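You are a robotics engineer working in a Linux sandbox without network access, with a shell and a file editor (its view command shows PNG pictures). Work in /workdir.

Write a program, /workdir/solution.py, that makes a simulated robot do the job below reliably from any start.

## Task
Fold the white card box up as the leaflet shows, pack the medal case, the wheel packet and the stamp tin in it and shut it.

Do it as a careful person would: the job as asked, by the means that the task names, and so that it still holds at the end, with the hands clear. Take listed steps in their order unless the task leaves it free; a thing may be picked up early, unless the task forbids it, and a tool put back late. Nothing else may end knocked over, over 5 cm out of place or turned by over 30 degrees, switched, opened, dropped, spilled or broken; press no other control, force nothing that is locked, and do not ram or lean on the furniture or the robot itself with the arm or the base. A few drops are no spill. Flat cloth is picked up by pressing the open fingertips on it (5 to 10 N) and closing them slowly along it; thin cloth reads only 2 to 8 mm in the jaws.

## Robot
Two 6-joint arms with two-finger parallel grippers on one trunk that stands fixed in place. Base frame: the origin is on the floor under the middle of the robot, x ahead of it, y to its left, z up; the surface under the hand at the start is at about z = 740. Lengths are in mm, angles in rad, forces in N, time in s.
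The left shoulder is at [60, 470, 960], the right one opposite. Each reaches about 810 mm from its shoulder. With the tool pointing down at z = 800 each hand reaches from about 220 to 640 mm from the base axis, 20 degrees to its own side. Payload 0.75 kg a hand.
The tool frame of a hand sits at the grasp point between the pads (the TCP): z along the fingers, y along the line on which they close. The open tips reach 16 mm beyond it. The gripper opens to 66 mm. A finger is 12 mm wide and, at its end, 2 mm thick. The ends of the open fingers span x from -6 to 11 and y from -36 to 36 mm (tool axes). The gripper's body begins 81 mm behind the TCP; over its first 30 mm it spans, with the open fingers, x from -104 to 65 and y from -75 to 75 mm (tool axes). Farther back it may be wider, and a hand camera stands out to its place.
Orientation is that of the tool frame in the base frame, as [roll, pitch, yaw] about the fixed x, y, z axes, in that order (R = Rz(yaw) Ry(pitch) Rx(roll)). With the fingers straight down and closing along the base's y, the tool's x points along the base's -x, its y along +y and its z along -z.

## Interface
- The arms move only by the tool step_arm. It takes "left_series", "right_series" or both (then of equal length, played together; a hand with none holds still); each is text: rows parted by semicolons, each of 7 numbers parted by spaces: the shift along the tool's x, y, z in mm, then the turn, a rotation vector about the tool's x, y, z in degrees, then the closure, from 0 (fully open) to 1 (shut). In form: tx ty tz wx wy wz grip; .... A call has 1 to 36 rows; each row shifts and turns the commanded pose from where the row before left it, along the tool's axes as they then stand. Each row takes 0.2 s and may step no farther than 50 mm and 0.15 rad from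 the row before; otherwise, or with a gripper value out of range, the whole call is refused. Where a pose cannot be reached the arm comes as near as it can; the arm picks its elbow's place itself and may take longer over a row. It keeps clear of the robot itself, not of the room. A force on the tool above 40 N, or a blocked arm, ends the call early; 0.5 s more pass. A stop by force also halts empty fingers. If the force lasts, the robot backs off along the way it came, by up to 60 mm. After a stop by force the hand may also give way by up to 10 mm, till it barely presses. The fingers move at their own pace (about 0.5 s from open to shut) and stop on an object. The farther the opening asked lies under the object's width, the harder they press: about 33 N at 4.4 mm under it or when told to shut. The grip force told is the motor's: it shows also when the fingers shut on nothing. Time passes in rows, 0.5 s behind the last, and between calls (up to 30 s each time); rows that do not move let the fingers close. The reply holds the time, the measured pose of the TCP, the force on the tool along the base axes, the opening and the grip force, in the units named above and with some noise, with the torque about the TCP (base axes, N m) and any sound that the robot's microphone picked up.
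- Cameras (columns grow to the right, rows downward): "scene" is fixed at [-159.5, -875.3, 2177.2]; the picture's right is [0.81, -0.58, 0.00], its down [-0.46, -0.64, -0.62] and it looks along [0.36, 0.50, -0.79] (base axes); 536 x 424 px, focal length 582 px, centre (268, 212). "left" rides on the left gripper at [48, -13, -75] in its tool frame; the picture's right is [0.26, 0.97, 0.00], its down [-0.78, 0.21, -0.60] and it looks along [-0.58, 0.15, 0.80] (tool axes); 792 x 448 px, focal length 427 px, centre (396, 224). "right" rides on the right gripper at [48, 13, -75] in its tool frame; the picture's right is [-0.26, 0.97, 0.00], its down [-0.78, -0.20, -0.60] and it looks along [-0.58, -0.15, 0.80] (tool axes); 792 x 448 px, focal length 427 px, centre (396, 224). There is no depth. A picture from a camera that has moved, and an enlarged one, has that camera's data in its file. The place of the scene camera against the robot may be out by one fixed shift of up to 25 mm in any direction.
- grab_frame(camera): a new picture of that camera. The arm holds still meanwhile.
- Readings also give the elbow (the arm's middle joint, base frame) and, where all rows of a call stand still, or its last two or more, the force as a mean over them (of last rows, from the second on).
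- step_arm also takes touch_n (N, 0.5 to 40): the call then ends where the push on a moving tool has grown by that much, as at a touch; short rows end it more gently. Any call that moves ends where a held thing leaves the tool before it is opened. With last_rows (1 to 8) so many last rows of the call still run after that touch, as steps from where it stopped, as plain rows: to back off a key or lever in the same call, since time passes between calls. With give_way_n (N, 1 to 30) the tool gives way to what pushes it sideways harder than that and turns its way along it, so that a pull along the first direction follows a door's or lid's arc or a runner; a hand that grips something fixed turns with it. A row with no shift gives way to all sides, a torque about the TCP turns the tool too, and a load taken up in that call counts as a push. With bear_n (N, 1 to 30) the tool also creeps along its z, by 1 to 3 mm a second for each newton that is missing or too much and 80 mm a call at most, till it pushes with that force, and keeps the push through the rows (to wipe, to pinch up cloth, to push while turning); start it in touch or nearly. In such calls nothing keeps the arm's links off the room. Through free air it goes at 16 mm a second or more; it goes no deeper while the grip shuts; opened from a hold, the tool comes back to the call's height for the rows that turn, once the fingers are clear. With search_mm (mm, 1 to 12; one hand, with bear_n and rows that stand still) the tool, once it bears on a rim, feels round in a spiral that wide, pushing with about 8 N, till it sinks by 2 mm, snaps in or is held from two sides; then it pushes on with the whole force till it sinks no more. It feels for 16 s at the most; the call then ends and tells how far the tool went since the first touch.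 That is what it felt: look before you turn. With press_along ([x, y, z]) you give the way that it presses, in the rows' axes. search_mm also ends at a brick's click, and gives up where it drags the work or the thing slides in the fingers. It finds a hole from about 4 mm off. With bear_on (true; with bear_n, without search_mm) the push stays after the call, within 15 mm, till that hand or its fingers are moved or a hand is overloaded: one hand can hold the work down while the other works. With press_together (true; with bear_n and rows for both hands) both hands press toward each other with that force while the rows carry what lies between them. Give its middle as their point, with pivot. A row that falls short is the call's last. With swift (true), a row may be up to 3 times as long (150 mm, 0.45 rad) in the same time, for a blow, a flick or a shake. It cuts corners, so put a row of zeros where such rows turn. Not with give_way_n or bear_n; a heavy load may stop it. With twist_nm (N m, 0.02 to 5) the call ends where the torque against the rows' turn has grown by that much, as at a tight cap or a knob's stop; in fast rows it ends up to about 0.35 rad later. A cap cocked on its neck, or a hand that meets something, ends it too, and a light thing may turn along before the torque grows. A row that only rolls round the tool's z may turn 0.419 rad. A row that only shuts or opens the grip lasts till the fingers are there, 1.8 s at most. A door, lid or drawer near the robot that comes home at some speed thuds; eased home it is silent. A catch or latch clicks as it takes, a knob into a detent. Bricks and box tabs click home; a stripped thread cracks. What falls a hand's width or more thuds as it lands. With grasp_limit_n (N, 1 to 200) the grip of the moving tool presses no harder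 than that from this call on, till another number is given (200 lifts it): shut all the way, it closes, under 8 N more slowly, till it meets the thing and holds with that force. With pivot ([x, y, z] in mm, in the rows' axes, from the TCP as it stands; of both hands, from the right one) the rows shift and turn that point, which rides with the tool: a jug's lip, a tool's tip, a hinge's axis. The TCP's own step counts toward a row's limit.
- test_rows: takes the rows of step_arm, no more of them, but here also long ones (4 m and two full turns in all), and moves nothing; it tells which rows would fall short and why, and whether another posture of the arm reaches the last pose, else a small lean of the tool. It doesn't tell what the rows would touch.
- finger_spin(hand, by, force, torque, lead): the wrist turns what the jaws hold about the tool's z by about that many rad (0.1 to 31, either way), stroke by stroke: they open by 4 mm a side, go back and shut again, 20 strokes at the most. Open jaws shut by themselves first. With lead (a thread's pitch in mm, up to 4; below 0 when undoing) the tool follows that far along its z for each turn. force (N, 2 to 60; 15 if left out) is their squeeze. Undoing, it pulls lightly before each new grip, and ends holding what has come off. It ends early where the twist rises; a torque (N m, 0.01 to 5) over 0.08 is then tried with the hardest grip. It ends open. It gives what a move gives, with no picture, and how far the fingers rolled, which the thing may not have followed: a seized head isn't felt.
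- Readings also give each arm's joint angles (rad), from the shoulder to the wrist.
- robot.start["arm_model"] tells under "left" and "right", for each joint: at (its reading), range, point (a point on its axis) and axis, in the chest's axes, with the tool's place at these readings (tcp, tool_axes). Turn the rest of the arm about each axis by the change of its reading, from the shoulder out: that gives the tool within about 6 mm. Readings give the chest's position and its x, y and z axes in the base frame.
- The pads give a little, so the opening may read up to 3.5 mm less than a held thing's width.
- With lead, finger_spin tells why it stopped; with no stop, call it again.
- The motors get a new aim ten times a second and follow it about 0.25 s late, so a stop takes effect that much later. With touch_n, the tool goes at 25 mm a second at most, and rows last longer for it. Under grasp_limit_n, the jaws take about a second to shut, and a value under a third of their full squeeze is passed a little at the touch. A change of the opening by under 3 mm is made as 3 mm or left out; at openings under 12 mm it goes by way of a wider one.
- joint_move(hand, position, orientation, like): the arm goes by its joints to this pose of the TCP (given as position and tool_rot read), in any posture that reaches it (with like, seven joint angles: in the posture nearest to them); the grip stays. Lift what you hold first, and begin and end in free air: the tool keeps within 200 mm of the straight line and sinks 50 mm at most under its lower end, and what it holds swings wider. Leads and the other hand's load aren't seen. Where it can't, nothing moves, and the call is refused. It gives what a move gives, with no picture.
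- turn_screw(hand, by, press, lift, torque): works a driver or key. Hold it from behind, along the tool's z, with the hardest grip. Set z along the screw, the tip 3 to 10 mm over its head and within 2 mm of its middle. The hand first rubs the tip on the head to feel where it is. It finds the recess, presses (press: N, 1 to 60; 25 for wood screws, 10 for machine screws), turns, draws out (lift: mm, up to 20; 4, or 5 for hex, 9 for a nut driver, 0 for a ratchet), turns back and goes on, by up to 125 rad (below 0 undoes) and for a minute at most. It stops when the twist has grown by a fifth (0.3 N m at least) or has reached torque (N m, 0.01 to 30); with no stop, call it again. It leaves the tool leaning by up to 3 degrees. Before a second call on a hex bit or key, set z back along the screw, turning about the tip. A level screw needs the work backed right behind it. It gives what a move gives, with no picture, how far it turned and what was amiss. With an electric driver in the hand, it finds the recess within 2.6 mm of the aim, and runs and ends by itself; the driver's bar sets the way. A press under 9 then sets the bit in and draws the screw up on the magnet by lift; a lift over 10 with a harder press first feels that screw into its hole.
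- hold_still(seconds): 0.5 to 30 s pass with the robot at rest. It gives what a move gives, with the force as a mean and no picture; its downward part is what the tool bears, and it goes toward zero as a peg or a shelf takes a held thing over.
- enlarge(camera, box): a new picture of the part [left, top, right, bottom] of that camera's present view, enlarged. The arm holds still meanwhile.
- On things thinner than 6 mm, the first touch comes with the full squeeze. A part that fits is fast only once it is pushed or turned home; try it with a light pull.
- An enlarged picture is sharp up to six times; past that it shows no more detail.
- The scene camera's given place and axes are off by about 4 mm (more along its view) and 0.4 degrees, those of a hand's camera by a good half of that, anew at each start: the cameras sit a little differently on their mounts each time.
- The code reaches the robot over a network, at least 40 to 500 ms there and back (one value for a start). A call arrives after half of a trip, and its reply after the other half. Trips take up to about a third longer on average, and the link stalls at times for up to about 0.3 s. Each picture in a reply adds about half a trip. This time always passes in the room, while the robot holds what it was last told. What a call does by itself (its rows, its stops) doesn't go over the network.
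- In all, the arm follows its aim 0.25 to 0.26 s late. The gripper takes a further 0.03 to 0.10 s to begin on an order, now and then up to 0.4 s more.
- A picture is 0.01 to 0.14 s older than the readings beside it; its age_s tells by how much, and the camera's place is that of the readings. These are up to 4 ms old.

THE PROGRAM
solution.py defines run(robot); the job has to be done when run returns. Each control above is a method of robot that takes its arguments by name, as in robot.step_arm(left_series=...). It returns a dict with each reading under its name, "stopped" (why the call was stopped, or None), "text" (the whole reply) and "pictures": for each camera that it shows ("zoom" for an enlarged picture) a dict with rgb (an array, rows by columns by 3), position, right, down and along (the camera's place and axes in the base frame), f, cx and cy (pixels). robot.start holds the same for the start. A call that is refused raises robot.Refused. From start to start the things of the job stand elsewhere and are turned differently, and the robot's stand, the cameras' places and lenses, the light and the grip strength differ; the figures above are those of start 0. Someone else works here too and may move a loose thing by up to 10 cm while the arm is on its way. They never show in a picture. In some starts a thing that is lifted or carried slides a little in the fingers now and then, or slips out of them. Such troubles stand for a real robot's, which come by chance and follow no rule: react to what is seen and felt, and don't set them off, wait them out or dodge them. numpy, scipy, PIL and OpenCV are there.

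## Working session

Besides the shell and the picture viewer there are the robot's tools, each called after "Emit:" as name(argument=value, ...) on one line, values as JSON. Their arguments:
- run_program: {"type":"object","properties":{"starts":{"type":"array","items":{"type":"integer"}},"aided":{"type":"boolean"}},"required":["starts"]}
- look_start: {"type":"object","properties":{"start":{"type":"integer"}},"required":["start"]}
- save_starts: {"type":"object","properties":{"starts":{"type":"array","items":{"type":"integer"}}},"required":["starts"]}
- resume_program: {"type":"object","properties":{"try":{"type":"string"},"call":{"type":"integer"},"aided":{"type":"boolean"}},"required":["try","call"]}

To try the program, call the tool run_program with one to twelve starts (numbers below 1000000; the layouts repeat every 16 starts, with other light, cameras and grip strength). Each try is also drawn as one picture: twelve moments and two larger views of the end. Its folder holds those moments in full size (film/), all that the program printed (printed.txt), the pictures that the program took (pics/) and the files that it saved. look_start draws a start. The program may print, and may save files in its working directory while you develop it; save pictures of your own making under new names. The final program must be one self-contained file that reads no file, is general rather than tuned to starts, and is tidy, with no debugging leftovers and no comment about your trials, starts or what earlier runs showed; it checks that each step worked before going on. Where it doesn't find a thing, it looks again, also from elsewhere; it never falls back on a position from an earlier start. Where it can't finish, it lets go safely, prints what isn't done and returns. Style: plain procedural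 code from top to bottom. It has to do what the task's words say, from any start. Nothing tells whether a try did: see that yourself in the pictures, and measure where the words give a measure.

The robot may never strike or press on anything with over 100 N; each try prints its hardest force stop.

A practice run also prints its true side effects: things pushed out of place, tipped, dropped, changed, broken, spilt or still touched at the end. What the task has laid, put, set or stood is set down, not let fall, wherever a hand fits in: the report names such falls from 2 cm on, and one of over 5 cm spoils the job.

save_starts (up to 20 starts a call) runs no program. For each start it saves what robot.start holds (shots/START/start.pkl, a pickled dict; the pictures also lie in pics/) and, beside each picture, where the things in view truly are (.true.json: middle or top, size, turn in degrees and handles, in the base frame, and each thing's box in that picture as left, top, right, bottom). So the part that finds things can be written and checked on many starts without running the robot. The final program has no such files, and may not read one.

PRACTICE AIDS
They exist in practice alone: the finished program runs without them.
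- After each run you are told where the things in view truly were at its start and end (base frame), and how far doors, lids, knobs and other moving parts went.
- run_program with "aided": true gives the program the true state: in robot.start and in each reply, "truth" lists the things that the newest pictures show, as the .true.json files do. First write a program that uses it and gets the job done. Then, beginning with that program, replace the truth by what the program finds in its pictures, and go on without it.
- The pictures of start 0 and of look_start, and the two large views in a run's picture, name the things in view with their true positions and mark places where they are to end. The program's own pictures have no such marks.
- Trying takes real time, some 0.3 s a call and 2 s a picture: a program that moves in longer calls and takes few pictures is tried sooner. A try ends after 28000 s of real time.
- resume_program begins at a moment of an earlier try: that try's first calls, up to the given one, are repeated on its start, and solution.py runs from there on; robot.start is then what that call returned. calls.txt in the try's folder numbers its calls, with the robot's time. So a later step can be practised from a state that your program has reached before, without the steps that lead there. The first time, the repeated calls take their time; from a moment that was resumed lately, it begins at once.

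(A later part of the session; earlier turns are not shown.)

Emit:
run_program(starts=[1,3,4,5,7,8,9,10,12,15], aided=true)

```text
start 1: the program ran to its end; ended at 3264 s after 1081 calls; force stops 2, the hardest at 40 N; side effects: sale box lid is still touched; picture: runs/076_start1/film.png
truly, at the start (base frame, mm): white card box middle [512.0, 189.0, 741.0], turned 9.0 degrees; medal case middle [432.0, -158.0, 750.0], turned -52.0 degrees; white card box inside top [512.0, 191.0, 743.0], turned 9.0 degrees; wheel packet middle [333.0, 485.0, 750.0], turned 73.0 degrees; stamp tin middle [598.0, -265.0, 749.0], turned -85.0 degrees; white card box left front ear middle [420.0, 66.0, 741.0], turned to -0.0 degrees (shut 90.0, open 0.0); white card box left back ear middle [387.0, 276.0, 741.0], turned to 0.0 degrees (shut 90.0, open 0.0); white card box left side middle [403.0, 172.0, 741.0], turned to 0.0 degrees (shut 90.0, open 0.0); white card box left lid wing middle [381.0, 381.0, 741.0], turned to 0.0 degrees (shut 90.0, open 0.0); white card box inner wall middle [537.0, 31.0, 741.0], turned to 0.0 degrees (shut 90.0, open 0.0); white card box wall top middle [533.0, 58.0, 741.0], turned to -0.0 degrees (shut 90.0, open 0.0); white card box back wall middle [496.0, 294.0, 741.0], turned to -0.0 degrees (shut 90.0, open 0.0); white card box front wall middle [529.0, 85.0, 741.0], turned to -0.0 degrees (shut 90.0, open 0.0); white card box lid middle [480.0, 393.0, 741.0], turned to 0.0 degrees (shut 90.0, open 0.0); white card box lid flap middle [466.0, 488.0, 741.0], turned to 0.0 degrees (shut 90.0, open 0.0); white card box right back ear middle [605.0, 310.0, 741.0], turned to 0.0 degrees (shut 90.0, open 0.0)
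truly, at the end (base frame, mm): white card box middle [261.0, 5.0, 707.0], turned 90.0 degrees; medal case middle [456.0, -65.0, 750.0], turned 3.0 degrees; white card box inside top [258.0, 5.0, 707.0], turned 90.0 degrees; wheel packet middle [420.0, 8.0, 750.0], turned 168.0 degrees; stamp tin middle [380.0, -67.0, 749.0], turned -1.0 degrees; white card box wall top middle [292.0, -13.0, 820.0], turned to 27.1 degrees (shut 90.0, open 0.0); white card box front wall middle [301.0, -9.0, 795.0], turned to 53.0 degrees (shut 90.0, open 0.0); white card box inner wall middle [270.0, -11.0, 810.0], turned to 79.2 degrees (shut 90.0, open 0.0); white card box lid flap middle [190.0, -15.0, 836.0], turned to 47.2 degrees (shut 90.0, open 0.0); white card box left front ear middle [281.0, -71.0, 776.0], turned to 92.8 degrees (shut 90.0, open 0.0); white card box right front ear middle [283.0, 54.0, 796.0], turned to 90.2 degrees (shut 90.0, open 0.0); white card box lid middle [175.0, -1.0, 747.0], turned to 51.6 degrees (shut 90.0, open 0.0); white card box right lid wing middle [194.0, 80.0, 763.0], turned to 86.8 degrees (shut 90.0, open 0.0); white card box left lid wing middle [193.0, -88.0, 736.0], turned to 72.2 degrees (shut 90.0, open 0.0); white card box left side middle [242.0, -88.0, 706.0], turned to 75.9 degrees (shut 90.0, open 0.0); white card box right side middle [241.0, 93.0, 735.0], turned to 79.8 degrees (shut 90.0, open 0.0)
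truly, parts that move: white card box left front ear turns from 90 (shut) to 0 (open) degrees: -0 at the start, -1 to 158.7 on the way, 92.8 at the end; white card box left back ear turns from 90 (shut) to 0 (open) degrees: 0 at the start, -3.4 to 156 on the way, 106.2 at the end; white card box left side turns from 90 (shut) to 0 (open) degrees: 0 at the start, 0 to 92 on the way, 75.9 at the end; white card box left lid wing turns from 90 (shut) to 0 (open) degrees: 0 at the start, 0 to 149.3 on the way, 72.2 at the end; white card box inner wall turns from 90 (shut) to 0 (open) degrees: 0 at the start, -1.9 to 137.8 on the way, 79.2 at the end; white card box wall top turns from 90 (shut) to 0 (open) degrees: -0 at the start, -2.4 to 56.8 on the way, 27.1 at the end; white card box back wall turns from 90 (shut) to 0 (open) degrees: -0 at the start, -5.2 to 86.7 on the way, 81.3 at the end; white card box front wall turns from 90 (shut) to 0 (open) degrees: -0 at the start, -5.7 to 90.7 on the way, 53 at the end

start 3: the program ran to its end; ended at 1457 s after 499 calls; force stops 0; side effects: none; picture: runs/076_start3/film.png
truly, at the start (base frame, mm): white card box middle [440.0, -101.0, 741.0], turned -5.0 degrees; medal case middle [295.0, -312.0, 750.0], turned 61.0 degrees; white card box inside top [440.0, -99.0, 743.0], turned -5.0 degrees; wheel packet middle [620.0, 256.0, 750.0], turned -31.0 degrees; stamp tin middle [438.0, -396.0, 749.0], turned 29.0 degrees; white card box left back ear middle [338.0, 13.0, 741.0], turned to 0.0 degrees (shut 90.0, open 0.0); white card box left lid wing middle [357.0, 116.0, 741.0], turned to 0.0 degrees (shut 90.0, open 0.0); white card box back wall middle [448.0, 5.0, 741.0], turned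 to -0.0 degrees (shut 90.0, open 0.0); white card box left side middle [329.0, -92.0, 741.0], turned to 0.0 degrees (shut 90.0, open 0.0); white card box lid middle [457.0, 105.0, 741.0], turned to 0.0 degrees (shut 90.0, open 0.0); white card box inner wall middle [427.0, -260.0, 741.0], turned to 0.0 degrees (shut 90.0, open 0.0); white card box wall top middle [429.0, -234.0, 741.0], turned to -0.0 degrees (shut 90.0, open 0.0); white card box front wall middle [431.0, -206.0, 741.0], turned to -0.0 degrees (shut 90.0, open 0.0); white card box lid flap middle [464.0, 200.0, 741.0], turned to 0.0 degrees (shut 90.0, open 0.0); white card box right back ear middle [558.0, -5.0, 741.0], turned to 0.0 degrees (shut 90.0, open 0.0); white card box right lid wing middle [557.0, 100.0, 741.0], turned to 0.0 degrees (shut 90.0, open 0.0)
truly, at the end (base frame, mm): white card box middle [413.0, -37.0, 742.0], turned 13.0 degrees; medal case middle [293.0, -440.0, 750.0], turned 0.0 degrees; white card box inside top [412.0, -35.0, 743.0], turned 13.0 degrees; wheel packet middle [620.0, 256.0, 750.0], turned -31.0 degrees; stamp tin middle [435.0, -441.0, 749.0], turned 1.0 degrees; white card box lid flap middle [349.0, 231.0, 833.0], turned to 0.1 degrees (shut 90.0, open 0.0); white card box inner wall middle [434.0, -125.0, 794.0], turned to 80.9 degrees (shut 90.0, open 0.0); white card box wall top middle [439.0, -146.0, 783.0], turned to 27.0 degrees (shut 90.0, open 0.0); white card box lid middle [368.0, 152.0, 782.0], turned to 32.1 degrees (shut 90.0, open 0.0); white card box left lid wing middle [269.0, 131.0, 784.0], turned to 1.4 degrees (shut 90.0, open 0.0); white card box left front ear middle [369.0, -128.0, 772.0], turned to 90.0 degrees (shut 90.0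, open 0.0); white card box front wall middle [435.0, -131.0, 761.0], turned to 51.9 degrees (shut 90.0, open 0.0); white card box right lid wing middle [465.0, 178.0, 784.0], turned to 1.0 degrees (shut 90.0, open 0.0); white card box right front ear middle [490.0, -99.0, 769.0], turned to 90.0 degrees (shut 90.0, open 0.0); white card box left side middle [323.0, -58.0, 765.0], turned to 76.4 degrees (shut 90.0, open 0.0); white card box left back ear middle [331.0, 22.0, 771.0], turned to 94.7 degrees (shut 90.0, open 0.0)
truly, parts that move: white card box left back ear turns from 90 (shut) to 0 (open) degrees: 0 at the start, -4.8 to 157.7 on the way, 94.7 at the end; white card box left lid wing turns from 90 (shut) to 0 (open) degrees: 0 at the start, -0.1 to 2.6 on the way, 1.4 at the end; white card box back wall turns from 90 (shut) to 0 (open) degrees: -0 at the start, -5.4 to 1.4 on the way, -0 at the end; white card box left side turns from 90 (shut) to 0 (open) degrees: 0 at the start, 0 to 92 on the way, 76.4 at the end; white card box lid turns from 90 (shut) to 0 (open) degrees: 0 at the start, 0 to 67.3 on the way, 32.1 at the end; white card box inner wall turns from 90 (shut) to 0 (open) degrees: 0 at the start, -1.7 to 138.4 on the way, 80.9 at the end; white card box wall top turns from 90 (shut) to 0 (open) degrees: -0 at the start, -2.1 to 55.7 on the way, 27 at the end; white card box front wall turns from 90 (shut) to 0 (open) degrees: -0 at the start, -5 to 90.8 on the way, 51.9 at the end

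start 4: the program ran to its end; ended at 376 s after 219 calls; force stops 4, the hardest at 53 N; side effects: none; picture: runs/076_start4/film.png
truly, at the start (base frame, mm): white card box middle [408.0, 31.0, 741.0], turned 29.0 degrees; medal case middle [399.0, -229.0, 750.0], turned -80.0 degrees; white card box inside top [407.0, 32.0, 743.0], turned 29.0 degrees; wheel packet middle [389.0, 464.0, 750.0], turned -15.0 degrees; stamp tin middle [528.0, -261.0, 749.0], turned 75.0 degrees; white card box back wall middle [357.0, 123.0, 741.0], turned to -0.0 degrees (shut 90.0, open 0.0); white card box lid middle [308.0, 211.0, 741.0], turned to -0.0 degrees (shut 90.0, open 0.0); white card box left back ear middle [260.0, 69.0, 741.0], turned to 0.0 degrees (shut 90.0, open 0.0); white card box left front ear middle [363.0, -117.0, 741.0], turned to -0.0 degrees (shut 90.0, open 0.0); white card box left lid wing middle [219.0, 165.0, 741.0], turned to 0.0 degrees (shut 90.0, open 0.0); white card box right back ear middle [454.0, 176.0, 741.0], turned to 0.0 degrees (shut 90.0, open 0.0); white card box left side middle [311.0, -23.0, 741.0], turned to 0.0 degrees (shut 90.0, open 0.0); white card box right lid wing middle [395.0, 262.0, 741.0], turned to 0.0 degrees (shut 90.0, open 0.0); white card box lid flap middle [262.0, 295.0, 741.0], turned to 0.0 degrees (shut 90.0, open 0.0); white card box front wall middle [459.0, -62.0, 741.0], turned to -0.0 degrees (shut 90.0, open 0.0); white card box wall top middle [472.0, -86.0, 741.0], turned to -0.0 degrees (shut 90.0, open 0.0)
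truly, at the end (base frame, mm): white card box middle [408.0, 31.0, 741.0], turned 29.0 degrees; medal case middle [403.0, -437.0, 750.0], turned -86.0 degrees; white card box inside top [407.0, 32.0, 743.0], turned 29.0 degrees; wheel packet middle [389.0, 464.0, 750.0], turned -15.0 degrees; stamp tin middle [561.0, -395.0, 749.0], turned 1.0 degrees; white card box inner wall middle [485.0, -110.0, 741.0], turned to 0.0 degrees (shut 90.0, open 0.0); white card box lid flap middle [262.0, 295.0, 741.0], turned to 0.0 degrees (shut 90.0, open 0.0); white card box wall top middle [472.0, -86.0, 741.0], turned to -0.0 degrees (shut 90.0, open 0.0); white card box lid middle [308.0, 211.0, 741.0], turned to -0.0 degrees (shut 90.0, open 0.0); white card box left lid wing middle [219.0, 165.0, 741.0], turned to 0.0 degrees (shut 90.0, open 0.0); white card box front wall middle [459.0, -62.0, 741.0], turned to -0.0 degrees (shut 90.0, open 0.0); white card box left front ear middle [363.0, -117.0, 741.0], turned to -0.0 degrees (shut 90.0, open 0.0); white card box right lid wing middle [395.0, 262.0, 741.0], turned to 0.0 degrees (shut 90.0, open 0.0); white card box right front ear middle [556.0, -10.0, 741.0], turned to -0.0 degrees (shut 90.0, open 0.0); white card box back wall middle [357.0, 123.0, 741.0], turned to -0.0 degrees (shut 90.0, open 0.0); white card box left back ear middle [260.0, 69.0, 741.0], turned to 0.0 degrees (shut 90.0, open 0.0)
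truly, parts that move: white card box back wall turns from 90 (shut) to 0 (open) degrees: -0 at the start, -0 to -0 on the way, -0 at the end; white card box lid turns from 90 (shut) to 0 (open) degrees: -0 at the start, -0 to -0 on the way, -0 at the end; white card box left back ear turns from 90 (shut) to 0 (open) degrees: 0 at the start, 0 to 0 on the way, 0 at the end; white card box left front ear turns from 90 (shut) to 0 (open) degrees: -0 at the start, -0 to -0 on the way, -0 at the end; white card box left lid wing turns from 90 (shut) to 0 (open) degrees: 0 at the start, 0 to 0 on the way, 0 at the end; white card box right back ear turns from 90 (shut) to 0 (open) degrees: 0 at the start, 0 to 0 on the way, 0 at the end; white card box left side turns from 90 (shut) to 0 (open) degrees: 0 at the start, 0 to 0 on the way, 0 at the end; white card box right lid wing turns from 90 (shut) to 0 (open) degrees: 0 at the start, 0 to 0 on the way, 0 at the end

start 5: the program ran to its end; ended at 400 s after 218 calls; force stops 4, the hardest at 58 N; side effects: none; picture: runs/076_start5/film.png
truly, at the start (base frame, mm): white card box middle [413.0, 124.0, 741.0], turned 34.0 degrees; medal case middle [284.0, -183.0, 750.0], turned -1.0 degrees; white card box inside top [412.0, 125.0, 743.0], turned 34.0 degrees; wheel packet middle [446.0, 453.0, 750.0], turned 131.0 degrees; stamp tin middle [378.0, -250.0, 749.0], turned -82.0 degrees; white card box left front ear middle [382.0, -27.0, 741.0], turned to -0.0 degrees (shut 90.0, open 0.0); white card box back wall middle [354.0, 211.0, 741.0], turned to -0.0 degrees (shut 90.0, open 0.0); white card box inner wall middle [503.0, -9.0, 741.0], turned to 0.0 degrees (shut 90.0,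 open 0.0); white card box wall top middle [488.0, 13.0, 741.0], turned to -0.0 degrees (shut 90.0, open 0.0); white card box right back ear middle [446.0, 273.0, 741.0], turned to 0.0 degrees (shut 90.0, open 0.0); white card box front wall middle [473.0, 36.0, 741.0], turned to -0.0 degrees (shut 90.0, open 0.0); white card box left back ear middle [263.0, 149.0, 741.0], turned to 0.0 degrees (shut 90.0, open 0.0); white card box lid middle [298.0, 295.0, 741.0], turned to 0.0 degrees (shut 90.0, open 0.0); white card box right side middle [505.0, 185.0, 741.0], turned to 0.0 degrees (shut 90.0, open 0.0); white card box left side middle [322.0, 62.0, 741.0], turned to 0.0 degrees (shut 90.0, open 0.0); white card box right lid wing middle [380.0, 353.0, 741.0], turned to 0.0 degrees (shut 90.0, open 0.0)
truly, at the end (base frame, mm): white card box middle [413.0, 124.0, 741.0], turned 34.0 degrees; medal case middle [494.0, -443.0, 750.0], turned 0.0 degrees; white card box inside top [412.0, 125.0, 743.0], turned 34.0 degrees; wheel packet middle [446.0, 453.0, 750.0], turned 131.0 degrees; stamp tin middle [378.0, -443.0, 749.0], turned 179.0 degrees; white card box left front ear middle [382.0, -27.0, 741.0], turned to -0.0 degrees (shut 90.0, open 0.0); white card box inner wall middle [503.0, -9.0, 741.0], turned to 0.0 degrees (shut 90.0, open 0.0); white card box wall top middle [488.0, 13.0, 741.0], turned to -0.0 degrees (shut 90.0, open 0.0); white card box lid flap middle [245.0, 374.0, 741.0], turned to 0.0 degrees (shut 90.0, open 0.0); white card box front wall middle [473.0, 36.0, 741.0], turned to -0.0 degrees (shut 90.0, open 0.0); white card box lid middle [298.0, 295.0, 741.0], turned to 0.0 degrees (shut 90.0, open 0.0); white card box left lid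 wing middle [213.0, 241.0, 741.0], turned to 0.0 degrees (shut 90.0, open 0.0); white card box right lid wing middle [380.0, 353.0, 741.0], turned to 0.0 degrees (shut 90.0, open 0.0); white card box back wall middle [354.0, 211.0, 741.0], turned to -0.0 degrees (shut 90.0, open 0.0); white card box left side middle [322.0, 62.0, 741.0], turned to 0.0 degrees (shut 90.0, open 0.0); white card box left back ear middle [263.0, 149.0, 741.0], turned to 0.0 degrees (shut 90.0, open 0.0)
truly, parts that move: white card box left front ear turns from 90 (shut) to 0 (open) degrees: -0 at the start, -0 to -0 on the way, -0 at the end; white card box back wall turns from 90 (shut) to 0 (open) degrees: -0 at the start, -0 to -0 on the way, -0 at the end; white card box inner wall turns from 90 (shut) to 0 (open) degrees: 0 at the start, 0 to 0 on the way, 0 at the end; white card box wall top turns from 90 (shut) to 0 (open) degrees: -0 at the start, -0 to -0 on the way, -0 at the end; white card box right back ear turns from 90 (shut) to 0 (open) degrees: 0 at the start, 0 to 0 on the way, 0 at the end; white card box front wall turns from 90 (shut) to 0 (open) degrees: -0 at the start, -0 to -0 on the way, -0 at the end; white card box left back ear turns from 90 (shut) to 0 (open) degrees: 0 at the start, 0 to 0 on the way, 0 at the end; white card box lid turns from 90 (shut) to 0 (open) degrees: 0 at the start, 0 to 0 on the way, 0 at the end

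start 7: the program ran to its end; ended at 1381 s after 439 calls; force stops 4, the hardest at 58 N; side effects: none; picture: runs/076_start7/film.png
truly, at the start (base frame, mm): white card box middle [413.0, -3.0, 741.0], turned -165.0 degrees; medal case middle [308.0, -363.0, 750.0], turned -111.0 degrees; white card box inside top [413.0, -5.0, 743.0], turned -165.0 degrees; wheel packet middle [431.0, 272.0, 750.0], turned -121.0 degrees; stamp tin middle [405.0, -373.0, 749.0], turned -21.0 degrees; white card box front wall middle [386.0, 99.0, 741.0], turned to -0.0 degrees (shut 90.0, open 0.0); white card box wall top middle [379.0, 126.0, 741.0], turned to -0.0 degrees (shut 90.0, open 0.0); white card box inner wall middle [372.0, 152.0, 741.0], turned to 0.0 degrees (shut 90.0, open 0.0); white card box right side middle [306.0, -31.0, 741.0], turned to 0.0 degrees (shut 90.0, open 0.0); white card box left front ear middle [492.0, 129.0, 741.0], turned to -0.0 degrees (shut 90.0, open 0.0); white card box left side middle [520.0, 26.0, 741.0], turned to 0.0 degrees (shut 90.0, open 0.0); white card box back wall middle [440.0, -105.0, 741.0], turned to -0.0 degrees (shut 90.0, open 0.0); white card box right back ear middle [333.0, -133.0, 741.0], turned to 0.0 degrees (shut 90.0, open 0.0); white card box lid flap middle [491.0, -295.0, 741.0], turned to 0.0 degrees (shut 90.0, open 0.0); white card box left back ear middle [547.0, -76.0, 741.0], turned to 0.0 degrees (shut 90.0, open 0.0); white card box right lid wing middle [370.0, -231.0, 741.0], turned to 0.0 degrees (shut 90.0, open 0.0)
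truly, at the end (base frame, mm): white card box middle [423.0, 43.0, 742.0], turned -178.0 degrees; medal case middle [308.0, -363.0, 750.0], turned -111.0 degrees; white card box inside top [423.0, 41.0, 743.0], turned -178.0 degrees; wheel packet middle [443.0, 438.0, 750.0], turned 180.0 degrees; stamp tin middle [405.0, -373.0, 749.0], turned -21.0 degrees; white card box lid flap middle [431.0, -255.0, 779.0], turned to 5.9 degrees (shut 90.0, open 0.0); white card box inner wall middle [420.0, 132.0, 793.0], turned to 81.2 degrees (shut 90.0, open 0.0); white card box wall top middle [419.0, 154.0, 783.0], turned to 29.2 degrees (shut 90.0, open 0.0); white card box right lid wing middle [328.0, -168.0, 758.0], turned to 0.7 degrees (shut 90.0, open 0.0); white card box lid middle [428.0, -162.0, 757.0], turned to 11.8 degrees (shut 90.0, open 0.0); white card box right front ear middle [360.0, 119.0, 769.0], turned to 90.0 degrees (shut 90.0, open 0.0); white card box front wall middle [420.0, 139.0, 761.0], turned to 51.9 degrees (shut 90.0, open 0.0); white card box left front ear middle [481.0, 122.0, 769.0], turned to 90.0 degrees (shut 90.0, open 0.0); white card box left lid wing middle [529.0, -162.0, 758.0], turned to 0.1 degrees (shut 90.0, open 0.0); white card box right back ear middle [362.0, -38.0, 769.0], turned to 87.8 degrees (shut 90.0, open 0.0); white card box right side middle [333.0, 40.0, 765.0], turned to 82.0 degrees (shut 90.0, open 0.0)
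truly, parts that move: white card box front wall turns from 90 (shut) to 0 (open) degrees: -0 at the start, -6.8 to 90.7 on the way, 51.9 at the end; white card box wall top turns from 90 (shut) to 0 (open) degrees: -0 at the start, -3.1 to 57 on the way, 29.2 at the end; white card box inner wall turns from 90 (shut) to 0 (open) degrees: 0 at the start, -2.5 to 140.4 on the way, 81.2 at the end; white card box right side turns from 90 (shut) to 0 (open) degrees: 0 at the start, -0.2 to 137.4 on the way, 82 at the end; white card box left front ear turns from 90 (shut) to 0 (open) degrees: -0 at the start, -1.9 to 153.7 on the way, 90 at the end; white card box left side turns from 90 (shut) to 0 (open) degrees: 0 at the start, 0 to 92 on the way, 82.3 at the end; white card box back wall turns from 90 (shut) to 0 (open) degrees: -0 at the start, -6.1 to 1.4 on the way, -0 at the end; white card box right back ear turns from 90 (shut) to 0 (open) degrees: 0 at the start, -4.3 to 149.8 on the way, 87.8 at the end

start 8: the program ran to its end; ended at 2317 s after 709 calls; force stops 1, the hardest at 40 N; side effects: none; picture: runs/076_start8/film.png
truly, at the start (base frame, mm): white card box middle [486.0, 73.0, 741.0], turned -24.0 degrees; medal case middle [356.0, -184.0, 750.0], turned 7.0 degrees; white card box inside top [487.0, 75.0, 743.0], turned -24.0 degrees; wheel packet middle [602.0, 519.0, 750.0], turned -13.0 degrees; stamp tin middle [310.0, -88.0, 749.0], turned 178.0 degrees; white card box left lid wing middle [478.0, 305.0, 741.0], turned to 0.0 degrees (shut 90.0, open 0.0); white card box left back ear middle [427.0, 214.0, 741.0], turned to 0.0 degrees (shut 90.0, open 0.0); white card box lid middle [569.0, 262.0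, 741.0], turned to 0.0 degrees (shut 90.0, open 0.0); white card box back wall middle [529.0, 170.0, 741.0], turned to -0.0 degrees (shut 90.0, open 0.0); white card box inner wall middle [422.0, -73.0, 741.0], turned to 0.0 degrees (shut 90.0, open 0.0); white card box lid flap middle [608.0, 350.0, 741.0], turned to 0.0 degrees (shut 90.0, open 0.0); white card box left front ear middle [342.0, 19.0, 741.0], turned to -0.0 degrees (shut 90.0, open 0.0); white card box wall top middle [433.0, -49.0, 741.0], turned to -0.0 degrees (shut 90.0, open 0.0); white card box front wall middle [444.0, -24.0, 741.0], turned to -0.0 degrees (shut 90.0, open 0.0); white card box left side middle [385.0, 118.0, 741.0], turned to 0.0 degrees (shut 90.0, open 0.0); white card box right lid wing middle [662.0, 224.0, 741.0], turned to 0.0 degrees (shut 90.0, open 0.0)
truly, at the end (base frame, mm): white card box middle [439.0, -180.0, 741.0], turned -12.0 degrees; medal case middle [473.0, -200.0, 753.0], turned -14.0 degrees; white card box inside top [439.0, -178.0, 743.0], turned -12.0 degrees; wheel packet middle [447.0, -139.0, 753.0], turned -11.0 degrees; stamp tin middle [402.0, -190.0, 752.0], turned 169.0 degrees; white card box wall top middle [414.0, -291.0, 781.0], turned to 30.0 degrees (shut 90.0, open 0.0); white card box inner wall middle [419.0, -271.0, 795.0], turned to 74.6 degrees (shut 90.0, open 0.0); white card box front wall middle [418.0, -275.0, 760.0], turned to 48.7 degrees (shut 90.0, open 0.0); white card box left front ear middle [362.0, -240.0, 770.0], turned to 95.2 degrees (shut 90.0, open 0.0); white card box right front ear middle [483.0, -267.0, 770.0], turned to 93.6 degrees (shut 90.0, open 0.0); white card box left side middle [351.0, -160.0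, 765.0], turned to 80.3 degrees (shut 90.0, open 0.0); white card box right side middle [527.0, -199.0, 765.0], turned to 80.7 degrees (shut 90.0, open 0.0); white card box left back ear middle [393.0, -90.0, 770.0], turned to 91.9 degrees (shut 90.0, open 0.0); white card box lid flap middle [496.0, 78.0, 841.0], turned to 61.4 degrees (shut 90.0, open 0.0); white card box right back ear middle [518.0, -119.0, 770.0], turned to 93.7 degrees (shut 90.0, open 0.0)
truly, parts that move: white card box left lid wing turns from 90 (shut) to 0 (open) degrees: 0 at the start, 0 to 165.5 on the way, 99.6 at the end; white card box left back ear turns from 90 (shut) to 0 (open) degrees: 0 at the start, -4.6 to 154.3 on the way, 91.9 at the end; white card box lid turns from 90 (shut) to 0 (open) degrees: 0 at the start, 0 to 66.2 on the way, 20.2 at the end; white card box back wall turns from 90 (shut) to 0 (open) degrees: -0 at the start, -5.2 to 73 on the way, 9.7 at the end; white card box inner wall turns from 90 (shut) to 0 (open) degrees: 0 at the start, -3 to 128.1 on the way, 74.6 at the end; white card box lid flap turns from 90 (shut) to 0 (open) degrees: 0 at the start, -0.9 to 106.9 on the way, 61.4 at the end; white card box left front ear turns from 90 (shut) to 0 (open) degrees: -0 at the start, -1.6 to 158.8 on the way, 95.2 at the end; white card box wall top turns from 90 (shut) to 0 (open) degrees: -0 at the start, -3.7 to 58 on the way, 30 at the end

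start 9: the program ran to its end; ended at 3325 s after 1535 calls; force stops 0; side effects: none; picture: runs/076_start9/film.png
truly, at the start (base frame, mm): white card box middle [392.0, 58.0, 741.0], turned -157.0 degrees; medal case middle [289.0, -206.0, 750.0], turned -75.0 degrees; white card box inside top [393.0, 57.0, 743.0], turned -157.0 degrees; wheel packet middle [321.0, 336.0, 750.0], turned 149.0 degrees; stamp tin middle [478.0, -373.0, 749.0], turned -79.0 degrees; white card box front wall middle [351.0, 156.0, 741.0], turned to -0.0 degrees (shut 90.0, open 0.0); white card box wall top middle [340.0, 181.0, 741.0], turned to -0.0 degrees (shut 90.0, open 0.0); white card box left front ear middle [451.0, 201.0, 741.0], turned to -0.0 degrees (shut 90.0, open 0.0); white card box inner wall middle [329.0, 206.0, 741.0], turned to 0.0 degrees (shut 90.0, open 0.0); white card box left side middle [494.0, 102.0, 741.0], turned to 0.0 degrees (shut 90.0, open 0.0); white card box right front ear middle [248.0, 114.0, 741.0], turned to -0.0 degrees (shut 90.0, open 0.0); white card box right side middle [290.0, 15.0, 741.0], turned to 0.0 degrees (shut 90.0, open 0.0); white card box right lid wing middle [382.0, -174.0, 741.0], turned to 0.0 degrees (shut 90.0, open 0.0); white card box back wall middle [434.0, -39.0, 741.0], turned to -0.0 degrees (shut 90.0, open 0.0); white card box left back ear middle [535.0, 5.0, 741.0], turned to 0.0 degrees (shut 90.0, open 0.0); white card box right back ear middle [332.0, -82.0, 741.0], turned to 0.0 degrees (shut 90.0, open 0.0)
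truly, at the end (base frame, mm): white card box middle [419.0, 52.0, 741.0], turned 179.0 degrees; medal case middle [266.0, -322.0, 750.0], turned -92.0 degrees; white card box inside top [419.0, 50.0, 743.0], turned 179.0 degrees; wheel packet middle [321.0, 336.0, 750.0], turned 149.0 degrees; stamp tin middle [478.0, -373.0, 749.0], turned -79.0 degrees; white card box lid flap middle [417.0, -165.0, 904.0], turned to 50.6 degrees (shut 90.0, open 0.0); white card box right lid wing middle [338.0, -106.0, 841.0], turned to 98.8 degrees (shut 90.0, open 0.0); white card box lid middle [417.0, -119.0, 827.0], turned to 15.7 degrees (shut 90.0, open 0.0); white card box inner wall middle [420.0, 145.0, 796.0], turned to 73.7 degrees (shut 90.0, open 0.0); white card box left lid wing middle [498.0, -108.0, 841.0], turned to 92.8 degrees (shut 90.0, open 0.0); white card box wall top middle [420.0, 165.0, 782.0], turned to 27.8 degrees (shut 90.0, open 0.0); white card box right front ear middle [359.0, 131.0, 770.0], turned to 90.0 degrees (shut 90.0, open 0.0); white card box front wall middle [420.0, 149.0, 760.0], turned to 50.0 degrees (shut 90.0, open 0.0); white card box left front ear middle [481.0, 130.0, 770.0], turned to 89.6 degrees (shut 90.0, open 0.0); white card box right side middle [329.0, 53.0, 765.0], turned to 81.5 degrees (shut 90.0, open 0.0); white card box back wall middle [418.0, -50.0, 755.0], turned to 33.9 degrees (shut 90.0, open 0.0)
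truly, parts that move: white card box front wall turns from 90 (shut) to 0 (open) degrees: -0 at the start, -5.4 to 91 on the way, 50 at the end; white card box wall top turns from 90 (shut) to 0 (open) degrees: -0 at the start, -2.2 to 58.2 on the way, 27.8 at the end; white card box left front ear turns from 90 (shut) to 0 (open) degrees: -0 at the start, -1.7 to 157.2 on the way, 89.6 at the end; white card box inner wall turns from 90 (shut) to 0 (open) degrees: 0 at the start, -1.8 to 126.6 on the way, 73.7 at the end; white card box left side turns from 90 (shut) to 0 (open) degrees: 0 at the start, 0 to 92 on the way, 81.2 at the end; white card box right front ear turns from 90 (shut) to 0 (open) degrees: -0 at the start, -0.7 to 160.1 on the way, 90 at the end; white card box right side turns from 90 (shut) to 0 (open) degrees: 0 at the start, 0 to 136.7 on the way, 81.5 at the end; white card box right lid wing turns from 90 (shut) to 0 (open) degrees: 0 at the start, 0 to 165 on the way, 98.8 at the end

start 10: the program ran to its end; ended at 2059 s after 760 calls; force stops 1, the hardest at 40 N; side effects: none; picture: runs/076_start10/film.png
truly, at the start (base frame, mm): white card box middle [337.0, -177.0, 741.0], turned 9.0 degrees; medal case middle [289.0, -449.0, 750.0], turned 124.0 degrees; white card box inside top [337.0, -175.0, 743.0], turned 9.0 degrees; wheel packet middle [391.0, 255.0, 750.0], turned -37.0 degrees; stamp tin middle [468.0, -453.0, 749.0], turned 127.0 degrees; white card box back wall middle [320.0, -73.0, 741.0], turned to -0.0 degrees (shut 90.0, open 0.0); white card box lid middle [304.0, 27.0, 741.0], turned to 0.0 degrees (shut 90.0, open 0.0); white card box left back ear middle [211.0, -91.0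, 741.0], turned to 0.0 degrees (shut 90.0, open 0.0); white card box left lid wing middle [205.0, 14.0, 741.0], turned to 0.0 degrees (shut 90.0, open 0.0); white card box right back ear middle [429.0, -55.0, 741.0], turned to 0.0 degrees (shut 90.0, open 0.0); white card box right lid wing middle [403.0, 46.0, 741.0], turned to 0.0 degrees (shut 90.0, open 0.0); white card box left side middle [228.0, -195.0, 741.0], turned to 0.0 degrees (shut 90.0, open 0.0); white card box lid flap middle [289.0, 121.0, 741.0], turned to 0.0 degrees (shut 90.0, open 0.0); white card box right side middle [447.0, -159.0, 741.0], turned to 0.0 degrees (shut 90.0, open 0.0); white card box front wall middle [354.0, -281.0, 741.0], turned to -0.0 degrees (shut 90.0, open 0.0); white card box left front ear middle [245.0, -301.0, 741.0], turned to -0.0 degrees (shut 90.0, open 0.0)
truly, at the end (base frame, mm): white card box middle [389.0, 18.0, 741.0], turned -11.0 degrees; medal case middle [289.0, -449.0, 750.0], turned 124.0 degrees; white card box inside top [389.0, 20.0, 743.0], turned -11.0 degrees; wheel packet middle [341.0, 461.0, 750.0], turned -1.0 degrees; stamp tin middle [468.0, -453.0, 749.0], turned 127.0 degrees; white card box lid flap middle [430.0, 225.0, 908.0], turned to 50.7 degrees (shut 90.0, open 0.0); white card box left lid wing middle [339.0, 187.0, 842.0], turned to 92.1 degrees (shut 90.0, open 0.0); white card box lid middle [422.0, 184.0, 828.0], turned to 20.0 degrees (shut 90.0, open 0.0); white card box inner wall middle [365.0, -101.0, 798.0], turned to 60.7 degrees (shut 90.0, open 0.0); white card box right lid wing middle [507.0, 155.0, 841.0], turned to 66.1 degrees (shut 90.0, open 0.0); white card box wall top middle [365.0, -102.0, 773.0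], turned to 1.0 degrees (shut 90.0, open 0.0); white card box left front ear middle [309.0, -44.0, 774.0], turned to 94.1 degrees (shut 90.0, open 0.0); white card box front wall middle [369.0, -81.0, 756.0], turned to 37.0 degrees (shut 90.0, open 0.0); white card box right front ear middle [433.0, -71.0, 770.0], turned to 88.3 degrees (shut 90.0, open 0.0); white card box left back ear middle [336.0, 106.0, 773.0], turned to 94.9 degrees (shut 90.0, open 0.0); white card box back wall middle [409.0, 118.0, 754.0], turned to 32.4 degrees (shut 90.0, open 0.0)
truly, parts that move: white card box back wall turns from 90 (shut) to 0 (open) degrees: -0 at the start, -5.1 to 69.5 on the way, 32.4 at the end; white card box lid turns from 90 (shut) to 0 (open) degrees: 0 at the start, 0 to 68.1 on the way, 20 at the end; white card box left back ear turns from 90 (shut) to 0 (open) degrees: 0 at the start, -3.9 to 158.7 on the way, 94.9 at the end; white card box left lid wing turns from 90 (shut) to 0 (open) degrees: 0 at the start, 0 to 153.8 on the way, 92.1 at the end; white card box right back ear turns from 90 (shut) to 0 (open) degrees: 0 at the start, -4.6 to 160.9 on the way, 96.3 at the end; white card box right lid wing turns from 90 (shut) to 0 (open) degrees: 0 at the start, 0 to 152.3 on the way, 66.1 at the end; white card box left side turns from 90 (shut) to 0 (open) degrees: 0 at the start, 0 to 92 on the way, 70.9 at the end; white card box lid flap turns from 90 (shut) to 0 (open) degrees: 0 at the start, -0.2 to 107.3 on the way, 50.7 at the end

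start 12: the program ran to its end; ended at 2779 s after 1541 calls; force stops 0; side effects: none; picture: runs/076_start12/film.png
truly, at the start (base frame, mm): white card box middle [360.0, -125.0, 741.0], turned 0.0 degrees; medal case middle [279.0, -531.0, 750.0], turned 83.0 degrees; white card box inside top [360.0, -124.0, 743.0], turned 0.0 degrees; wheel packet middle [421.0, 268.0, 750.0], turned -180.0 degrees; stamp tin middle [290.0, -427.0, 749.0], turned 32.0 degrees; white card box left back ear middle [249.0, -21.0, 741.0], turned to 0.0 degrees (shut 90.0, open 0.0); white card box back wall middle [360.0, -20.0, 741.0], turned to -0.0 degrees (shut 90.0, open 0.0); white card box left lid wing middle [259.0, 83.0, 741.0], turned to 0.0 degrees (shut 90.0, open 0.0); white card box lid middle [359.0, 81.0, 741.0], turned to 0.0 degrees (shut 90.0, open 0.0); white card box left side middle [250.0, -126.0, 741.0], turned to 0.0 degrees (shut 90.0, open 0.0); white card box right back ear middle [470.0, -20.0, 741.0], turned to 0.0 degrees (shut 90.0, open 0.0); white card box inner wall middle [361.0, -285.0, 741.0], turned to 0.0 degrees (shut 90.0, open 0.0); white card box right lid wing middle [460.0, 85.0, 741.0], turned to 0.0 degrees (shut 90.0, open 0.0); white card box lid flap middle [359.0, 177.0, 741.0], turned to 0.0 degrees (shut 90.0, open 0.0); white card box right side middle [471.0, -125.0, 741.0], turned to 0.0 degrees (shut 90.0, open 0.0); white card box wall top middle [361.0, -259.0, 741.0], turned to -0.0 degrees (shut 90.0, open 0.0)
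truly, at the end (base frame, mm): white card box middle [356.0, -52.0, 742.0], turned -1.0 degrees; medal case middle [279.0, -531.0, 750.0], turned 83.0 degrees; white card box inside top [356.0, -50.0, 743.0], turned -1.0 degrees; wheel packet middle [426.0, 290.0, 750.0], turned 169.0 degrees; stamp tin middle [395.0, -542.0, 749.0], turned 0.0 degrees; white card box lid flap middle [359.0, 245.0, 781.0], turned to 19.7 degrees (shut 90.0, open 0.0); white card box inner wall middle [355.0, -143.0, 796.0], turned to 74.0 degrees (shut 90.0, open 0.0); white card box wall top middle [355.0, -164.0, 783.0], turned to 30.0 degrees (shut 90.0, open 0.0); white card box left front ear middle [295.0, -130.0, 769.0], turned to 89.8 degrees (shut 90.0, open 0.0); white card box lid middle [358.0, 153.0, 756.0], turned to 10.9 degrees (shut 90.0, open 0.0); white card box left lid wing middle [258.0, 157.0, 757.0], turned to 0.9 degrees (shut 90.0, open 0.0); white card box front wall middle [355.0, -149.0, 760.0], turned to 51.5 degrees (shut 90.0, open 0.0); white card box right front ear middle [417.0, -131.0, 770.0], turned to 89.8 degrees (shut 90.0, open 0.0); white card box right lid wing middle [459.0, 155.0, 757.0], turned to 1.1 degrees (shut 90.0, open 0.0); white card box left back ear middle [294.0, 25.0, 769.0], turned to 92.7 degrees (shut 90.0, open 0.0); white card box left side middle [266.0, -51.0, 765.0], turned to 81.9 degrees (shut 90.0, open 0.0)
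truly, parts that move: white card box left back ear turns from 90 (shut) to 0 (open) degrees: 0 at the start, -3.9 to 155.2 on the way, 92.7 at the end; white card box back wall turns from 90 (shut) to 0 (open) degrees: -0 at the start, -3 to 0.4 on the way, -0 at the end; white card box left lid wing turns from 90 (shut) to 0 (open) degrees: 0 at the start, 0 to 1.1 on the way, 0.9 at the end; white card box lid turns from 90 (shut) to 0 (open) degrees: 0 at the start, 0 to 66.3 on the way, 10.9 at the end; white card box left side turns from 90 (shut) to 0 (open) degrees: 0 at the start, -0.1 to 92 on the way, 81.9 at the end; white card box right back ear turns from 90 (shut) to 0 (open) degrees: 0 at the start, -3.7 to 158.3 on the way, 88.9 at the end; white card box inner wall turns from 90 (shut) to 0 (open) degrees: 0 at the start, -3 to 126.8 on the way, 74 at the end; white card box right lid wing turns from 90 (shut) to 0 (open) degrees: 0 at the start, 0 to 4.4 on the way, 1.1 at the end

start 15: the program ran to its end; ended at 390 s after 209 calls; force stops 4, the hardest at 55 N; side effects: none; picture: runs/076_start15/film.png
truly, at the start (base frame, mm): white card box middle [417.0, 15.0, 741.0], turned 21.0 degrees; medal case middle [570.0, -329.0, 750.0], turned -107.0 degrees; white card box inside top [416.0, 17.0, 743.0], turned 21.0 degrees; wheel packet middle [283.0, 394.0, 750.0], turned -119.0 degrees; stamp tin middle [459.0, -278.0, 749.0], turned -36.0 degrees; white card box back wall middle [379.0, 114.0, 741.0], turned to -0.0 degrees (shut 90.0, open 0.0); white card box left back ear middle [276.0, 73.0, 741.0], turned to 0.0 degrees (shut 90.0, open 0.0); white card box left front ear middle [353.0, -125.0,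 741.0], turned to -0.0 degrees (shut 90.0, open 0.0); white card box lid middle [342.0, 207.0, 741.0], turned to 0.0 degrees (shut 90.0, open 0.0); white card box left lid wing middle [248.0, 174.0, 741.0], turned to 0.0 degrees (shut 90.0, open 0.0); white card box left side middle [314.0, -25.0, 741.0], turned to 0.0 degrees (shut 90.0, open 0.0); white card box front wall middle [455.0, -83.0, 741.0], turned to -0.0 degrees (shut 90.0, open 0.0); white card box right back ear middle [482.0, 153.0, 741.0], turned to 0.0 degrees (shut 90.0, open 0.0); white card box wall top middle [465.0, -109.0, 741.0], turned to -0.0 degrees (shut 90.0, open 0.0); white card box inner wall middle [475.0, -134.0, 741.0], turned to 0.0 degrees (shut 90.0, open 0.0); white card box right lid wing middle [435.0, 247.0, 741.0], turned to 0.0 degrees (shut 90.0, open 0.0)
truly, at the end (base frame, mm): white card box middle [417.0, 15.0, 741.0], turned 21.0 degrees; medal case middle [586.0, -392.0, 750.0], turned -94.0 degrees; white card box inside top [416.0, 17.0, 743.0], turned 21.0 degrees; wheel packet middle [283.0, 394.0, 750.0], turned -119.0 degrees; stamp tin middle [462.0, -434.0, 749.0], turned 2.0 degrees; white card box inner wall middle [475.0, -134.0, 741.0], turned to 0.0 degrees (shut 90.0, open 0.0); white card box lid flap middle [308.0, 297.0, 741.0], turned to 0.0 degrees (shut 90.0, open 0.0); white card box wall top middle [465.0, -109.0, 741.0], turned to -0.0 degrees (shut 90.0, open 0.0); white card box front wall middle [455.0, -83.0, 741.0], turned to -0.0 degrees (shut 90.0, open 0.0); white card box lid middle [342.0, 207.0, 741.0], turned to 0.0 degrees (shut 90.0, open 0.0); white card box left lid wing middle [248.0, 174.0, 741.0], turned to 0.0 degrees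 (shut 90.0, open 0.0); white card box left front ear middle [353.0, -125.0, 741.0], turned to -0.0 degrees (shut 90.0, open 0.0); white card box right lid wing middle [435.0, 247.0, 741.0], turned to 0.0 degrees (shut 90.0, open 0.0); white card box right front ear middle [559.0, -45.0, 741.0], turned to -0.0 degrees (shut 90.0, open 0.0); white card box back wall middle [379.0, 114.0, 741.0], turned to -0.0 degrees (shut 90.0, open 0.0); white card box left back ear middle [276.0, 73.0, 741.0], turned to 0.0 degrees (shut 90.0, open 0.0)
truly, parts that move: white card box back wall turns from 90 (shut) to 0 (open) degrees: -0 at the start, -0 to -0 on the way, -0 at the end; white card box left back ear turns from 90 (shut) to 0 (open) degrees: 0 at the start, 0 to 0 on the way, 0 at the end; white card box left front ear turns from 90 (shut) to 0 (open) degrees: -0 at the start, -0 to -0 on the way, -0 at the end; white card box lid turns from 90 (shut) to 0 (open) degrees: 0 at the start, 0 to 0 on the way, 0 at the end; white card box left lid wing turns from 90 (shut) to 0 (open) degrees: 0 at the start, 0 to 0 on the way, 0 at the end; white card box left side turns from 90 (shut) to 0 (open) degrees: 0 at the start, 0 to 0 on the way, 0 at the end; white card box front wall turns from 90 (shut) to 0 (open) degrees: -0 at the start, -0 to -0 on the way, -0 at the end; white card box right back ear turns from 90 (shut) to 0 (open) degrees: 0 at the start, 0 to 0 on the way, 0 at the end
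```

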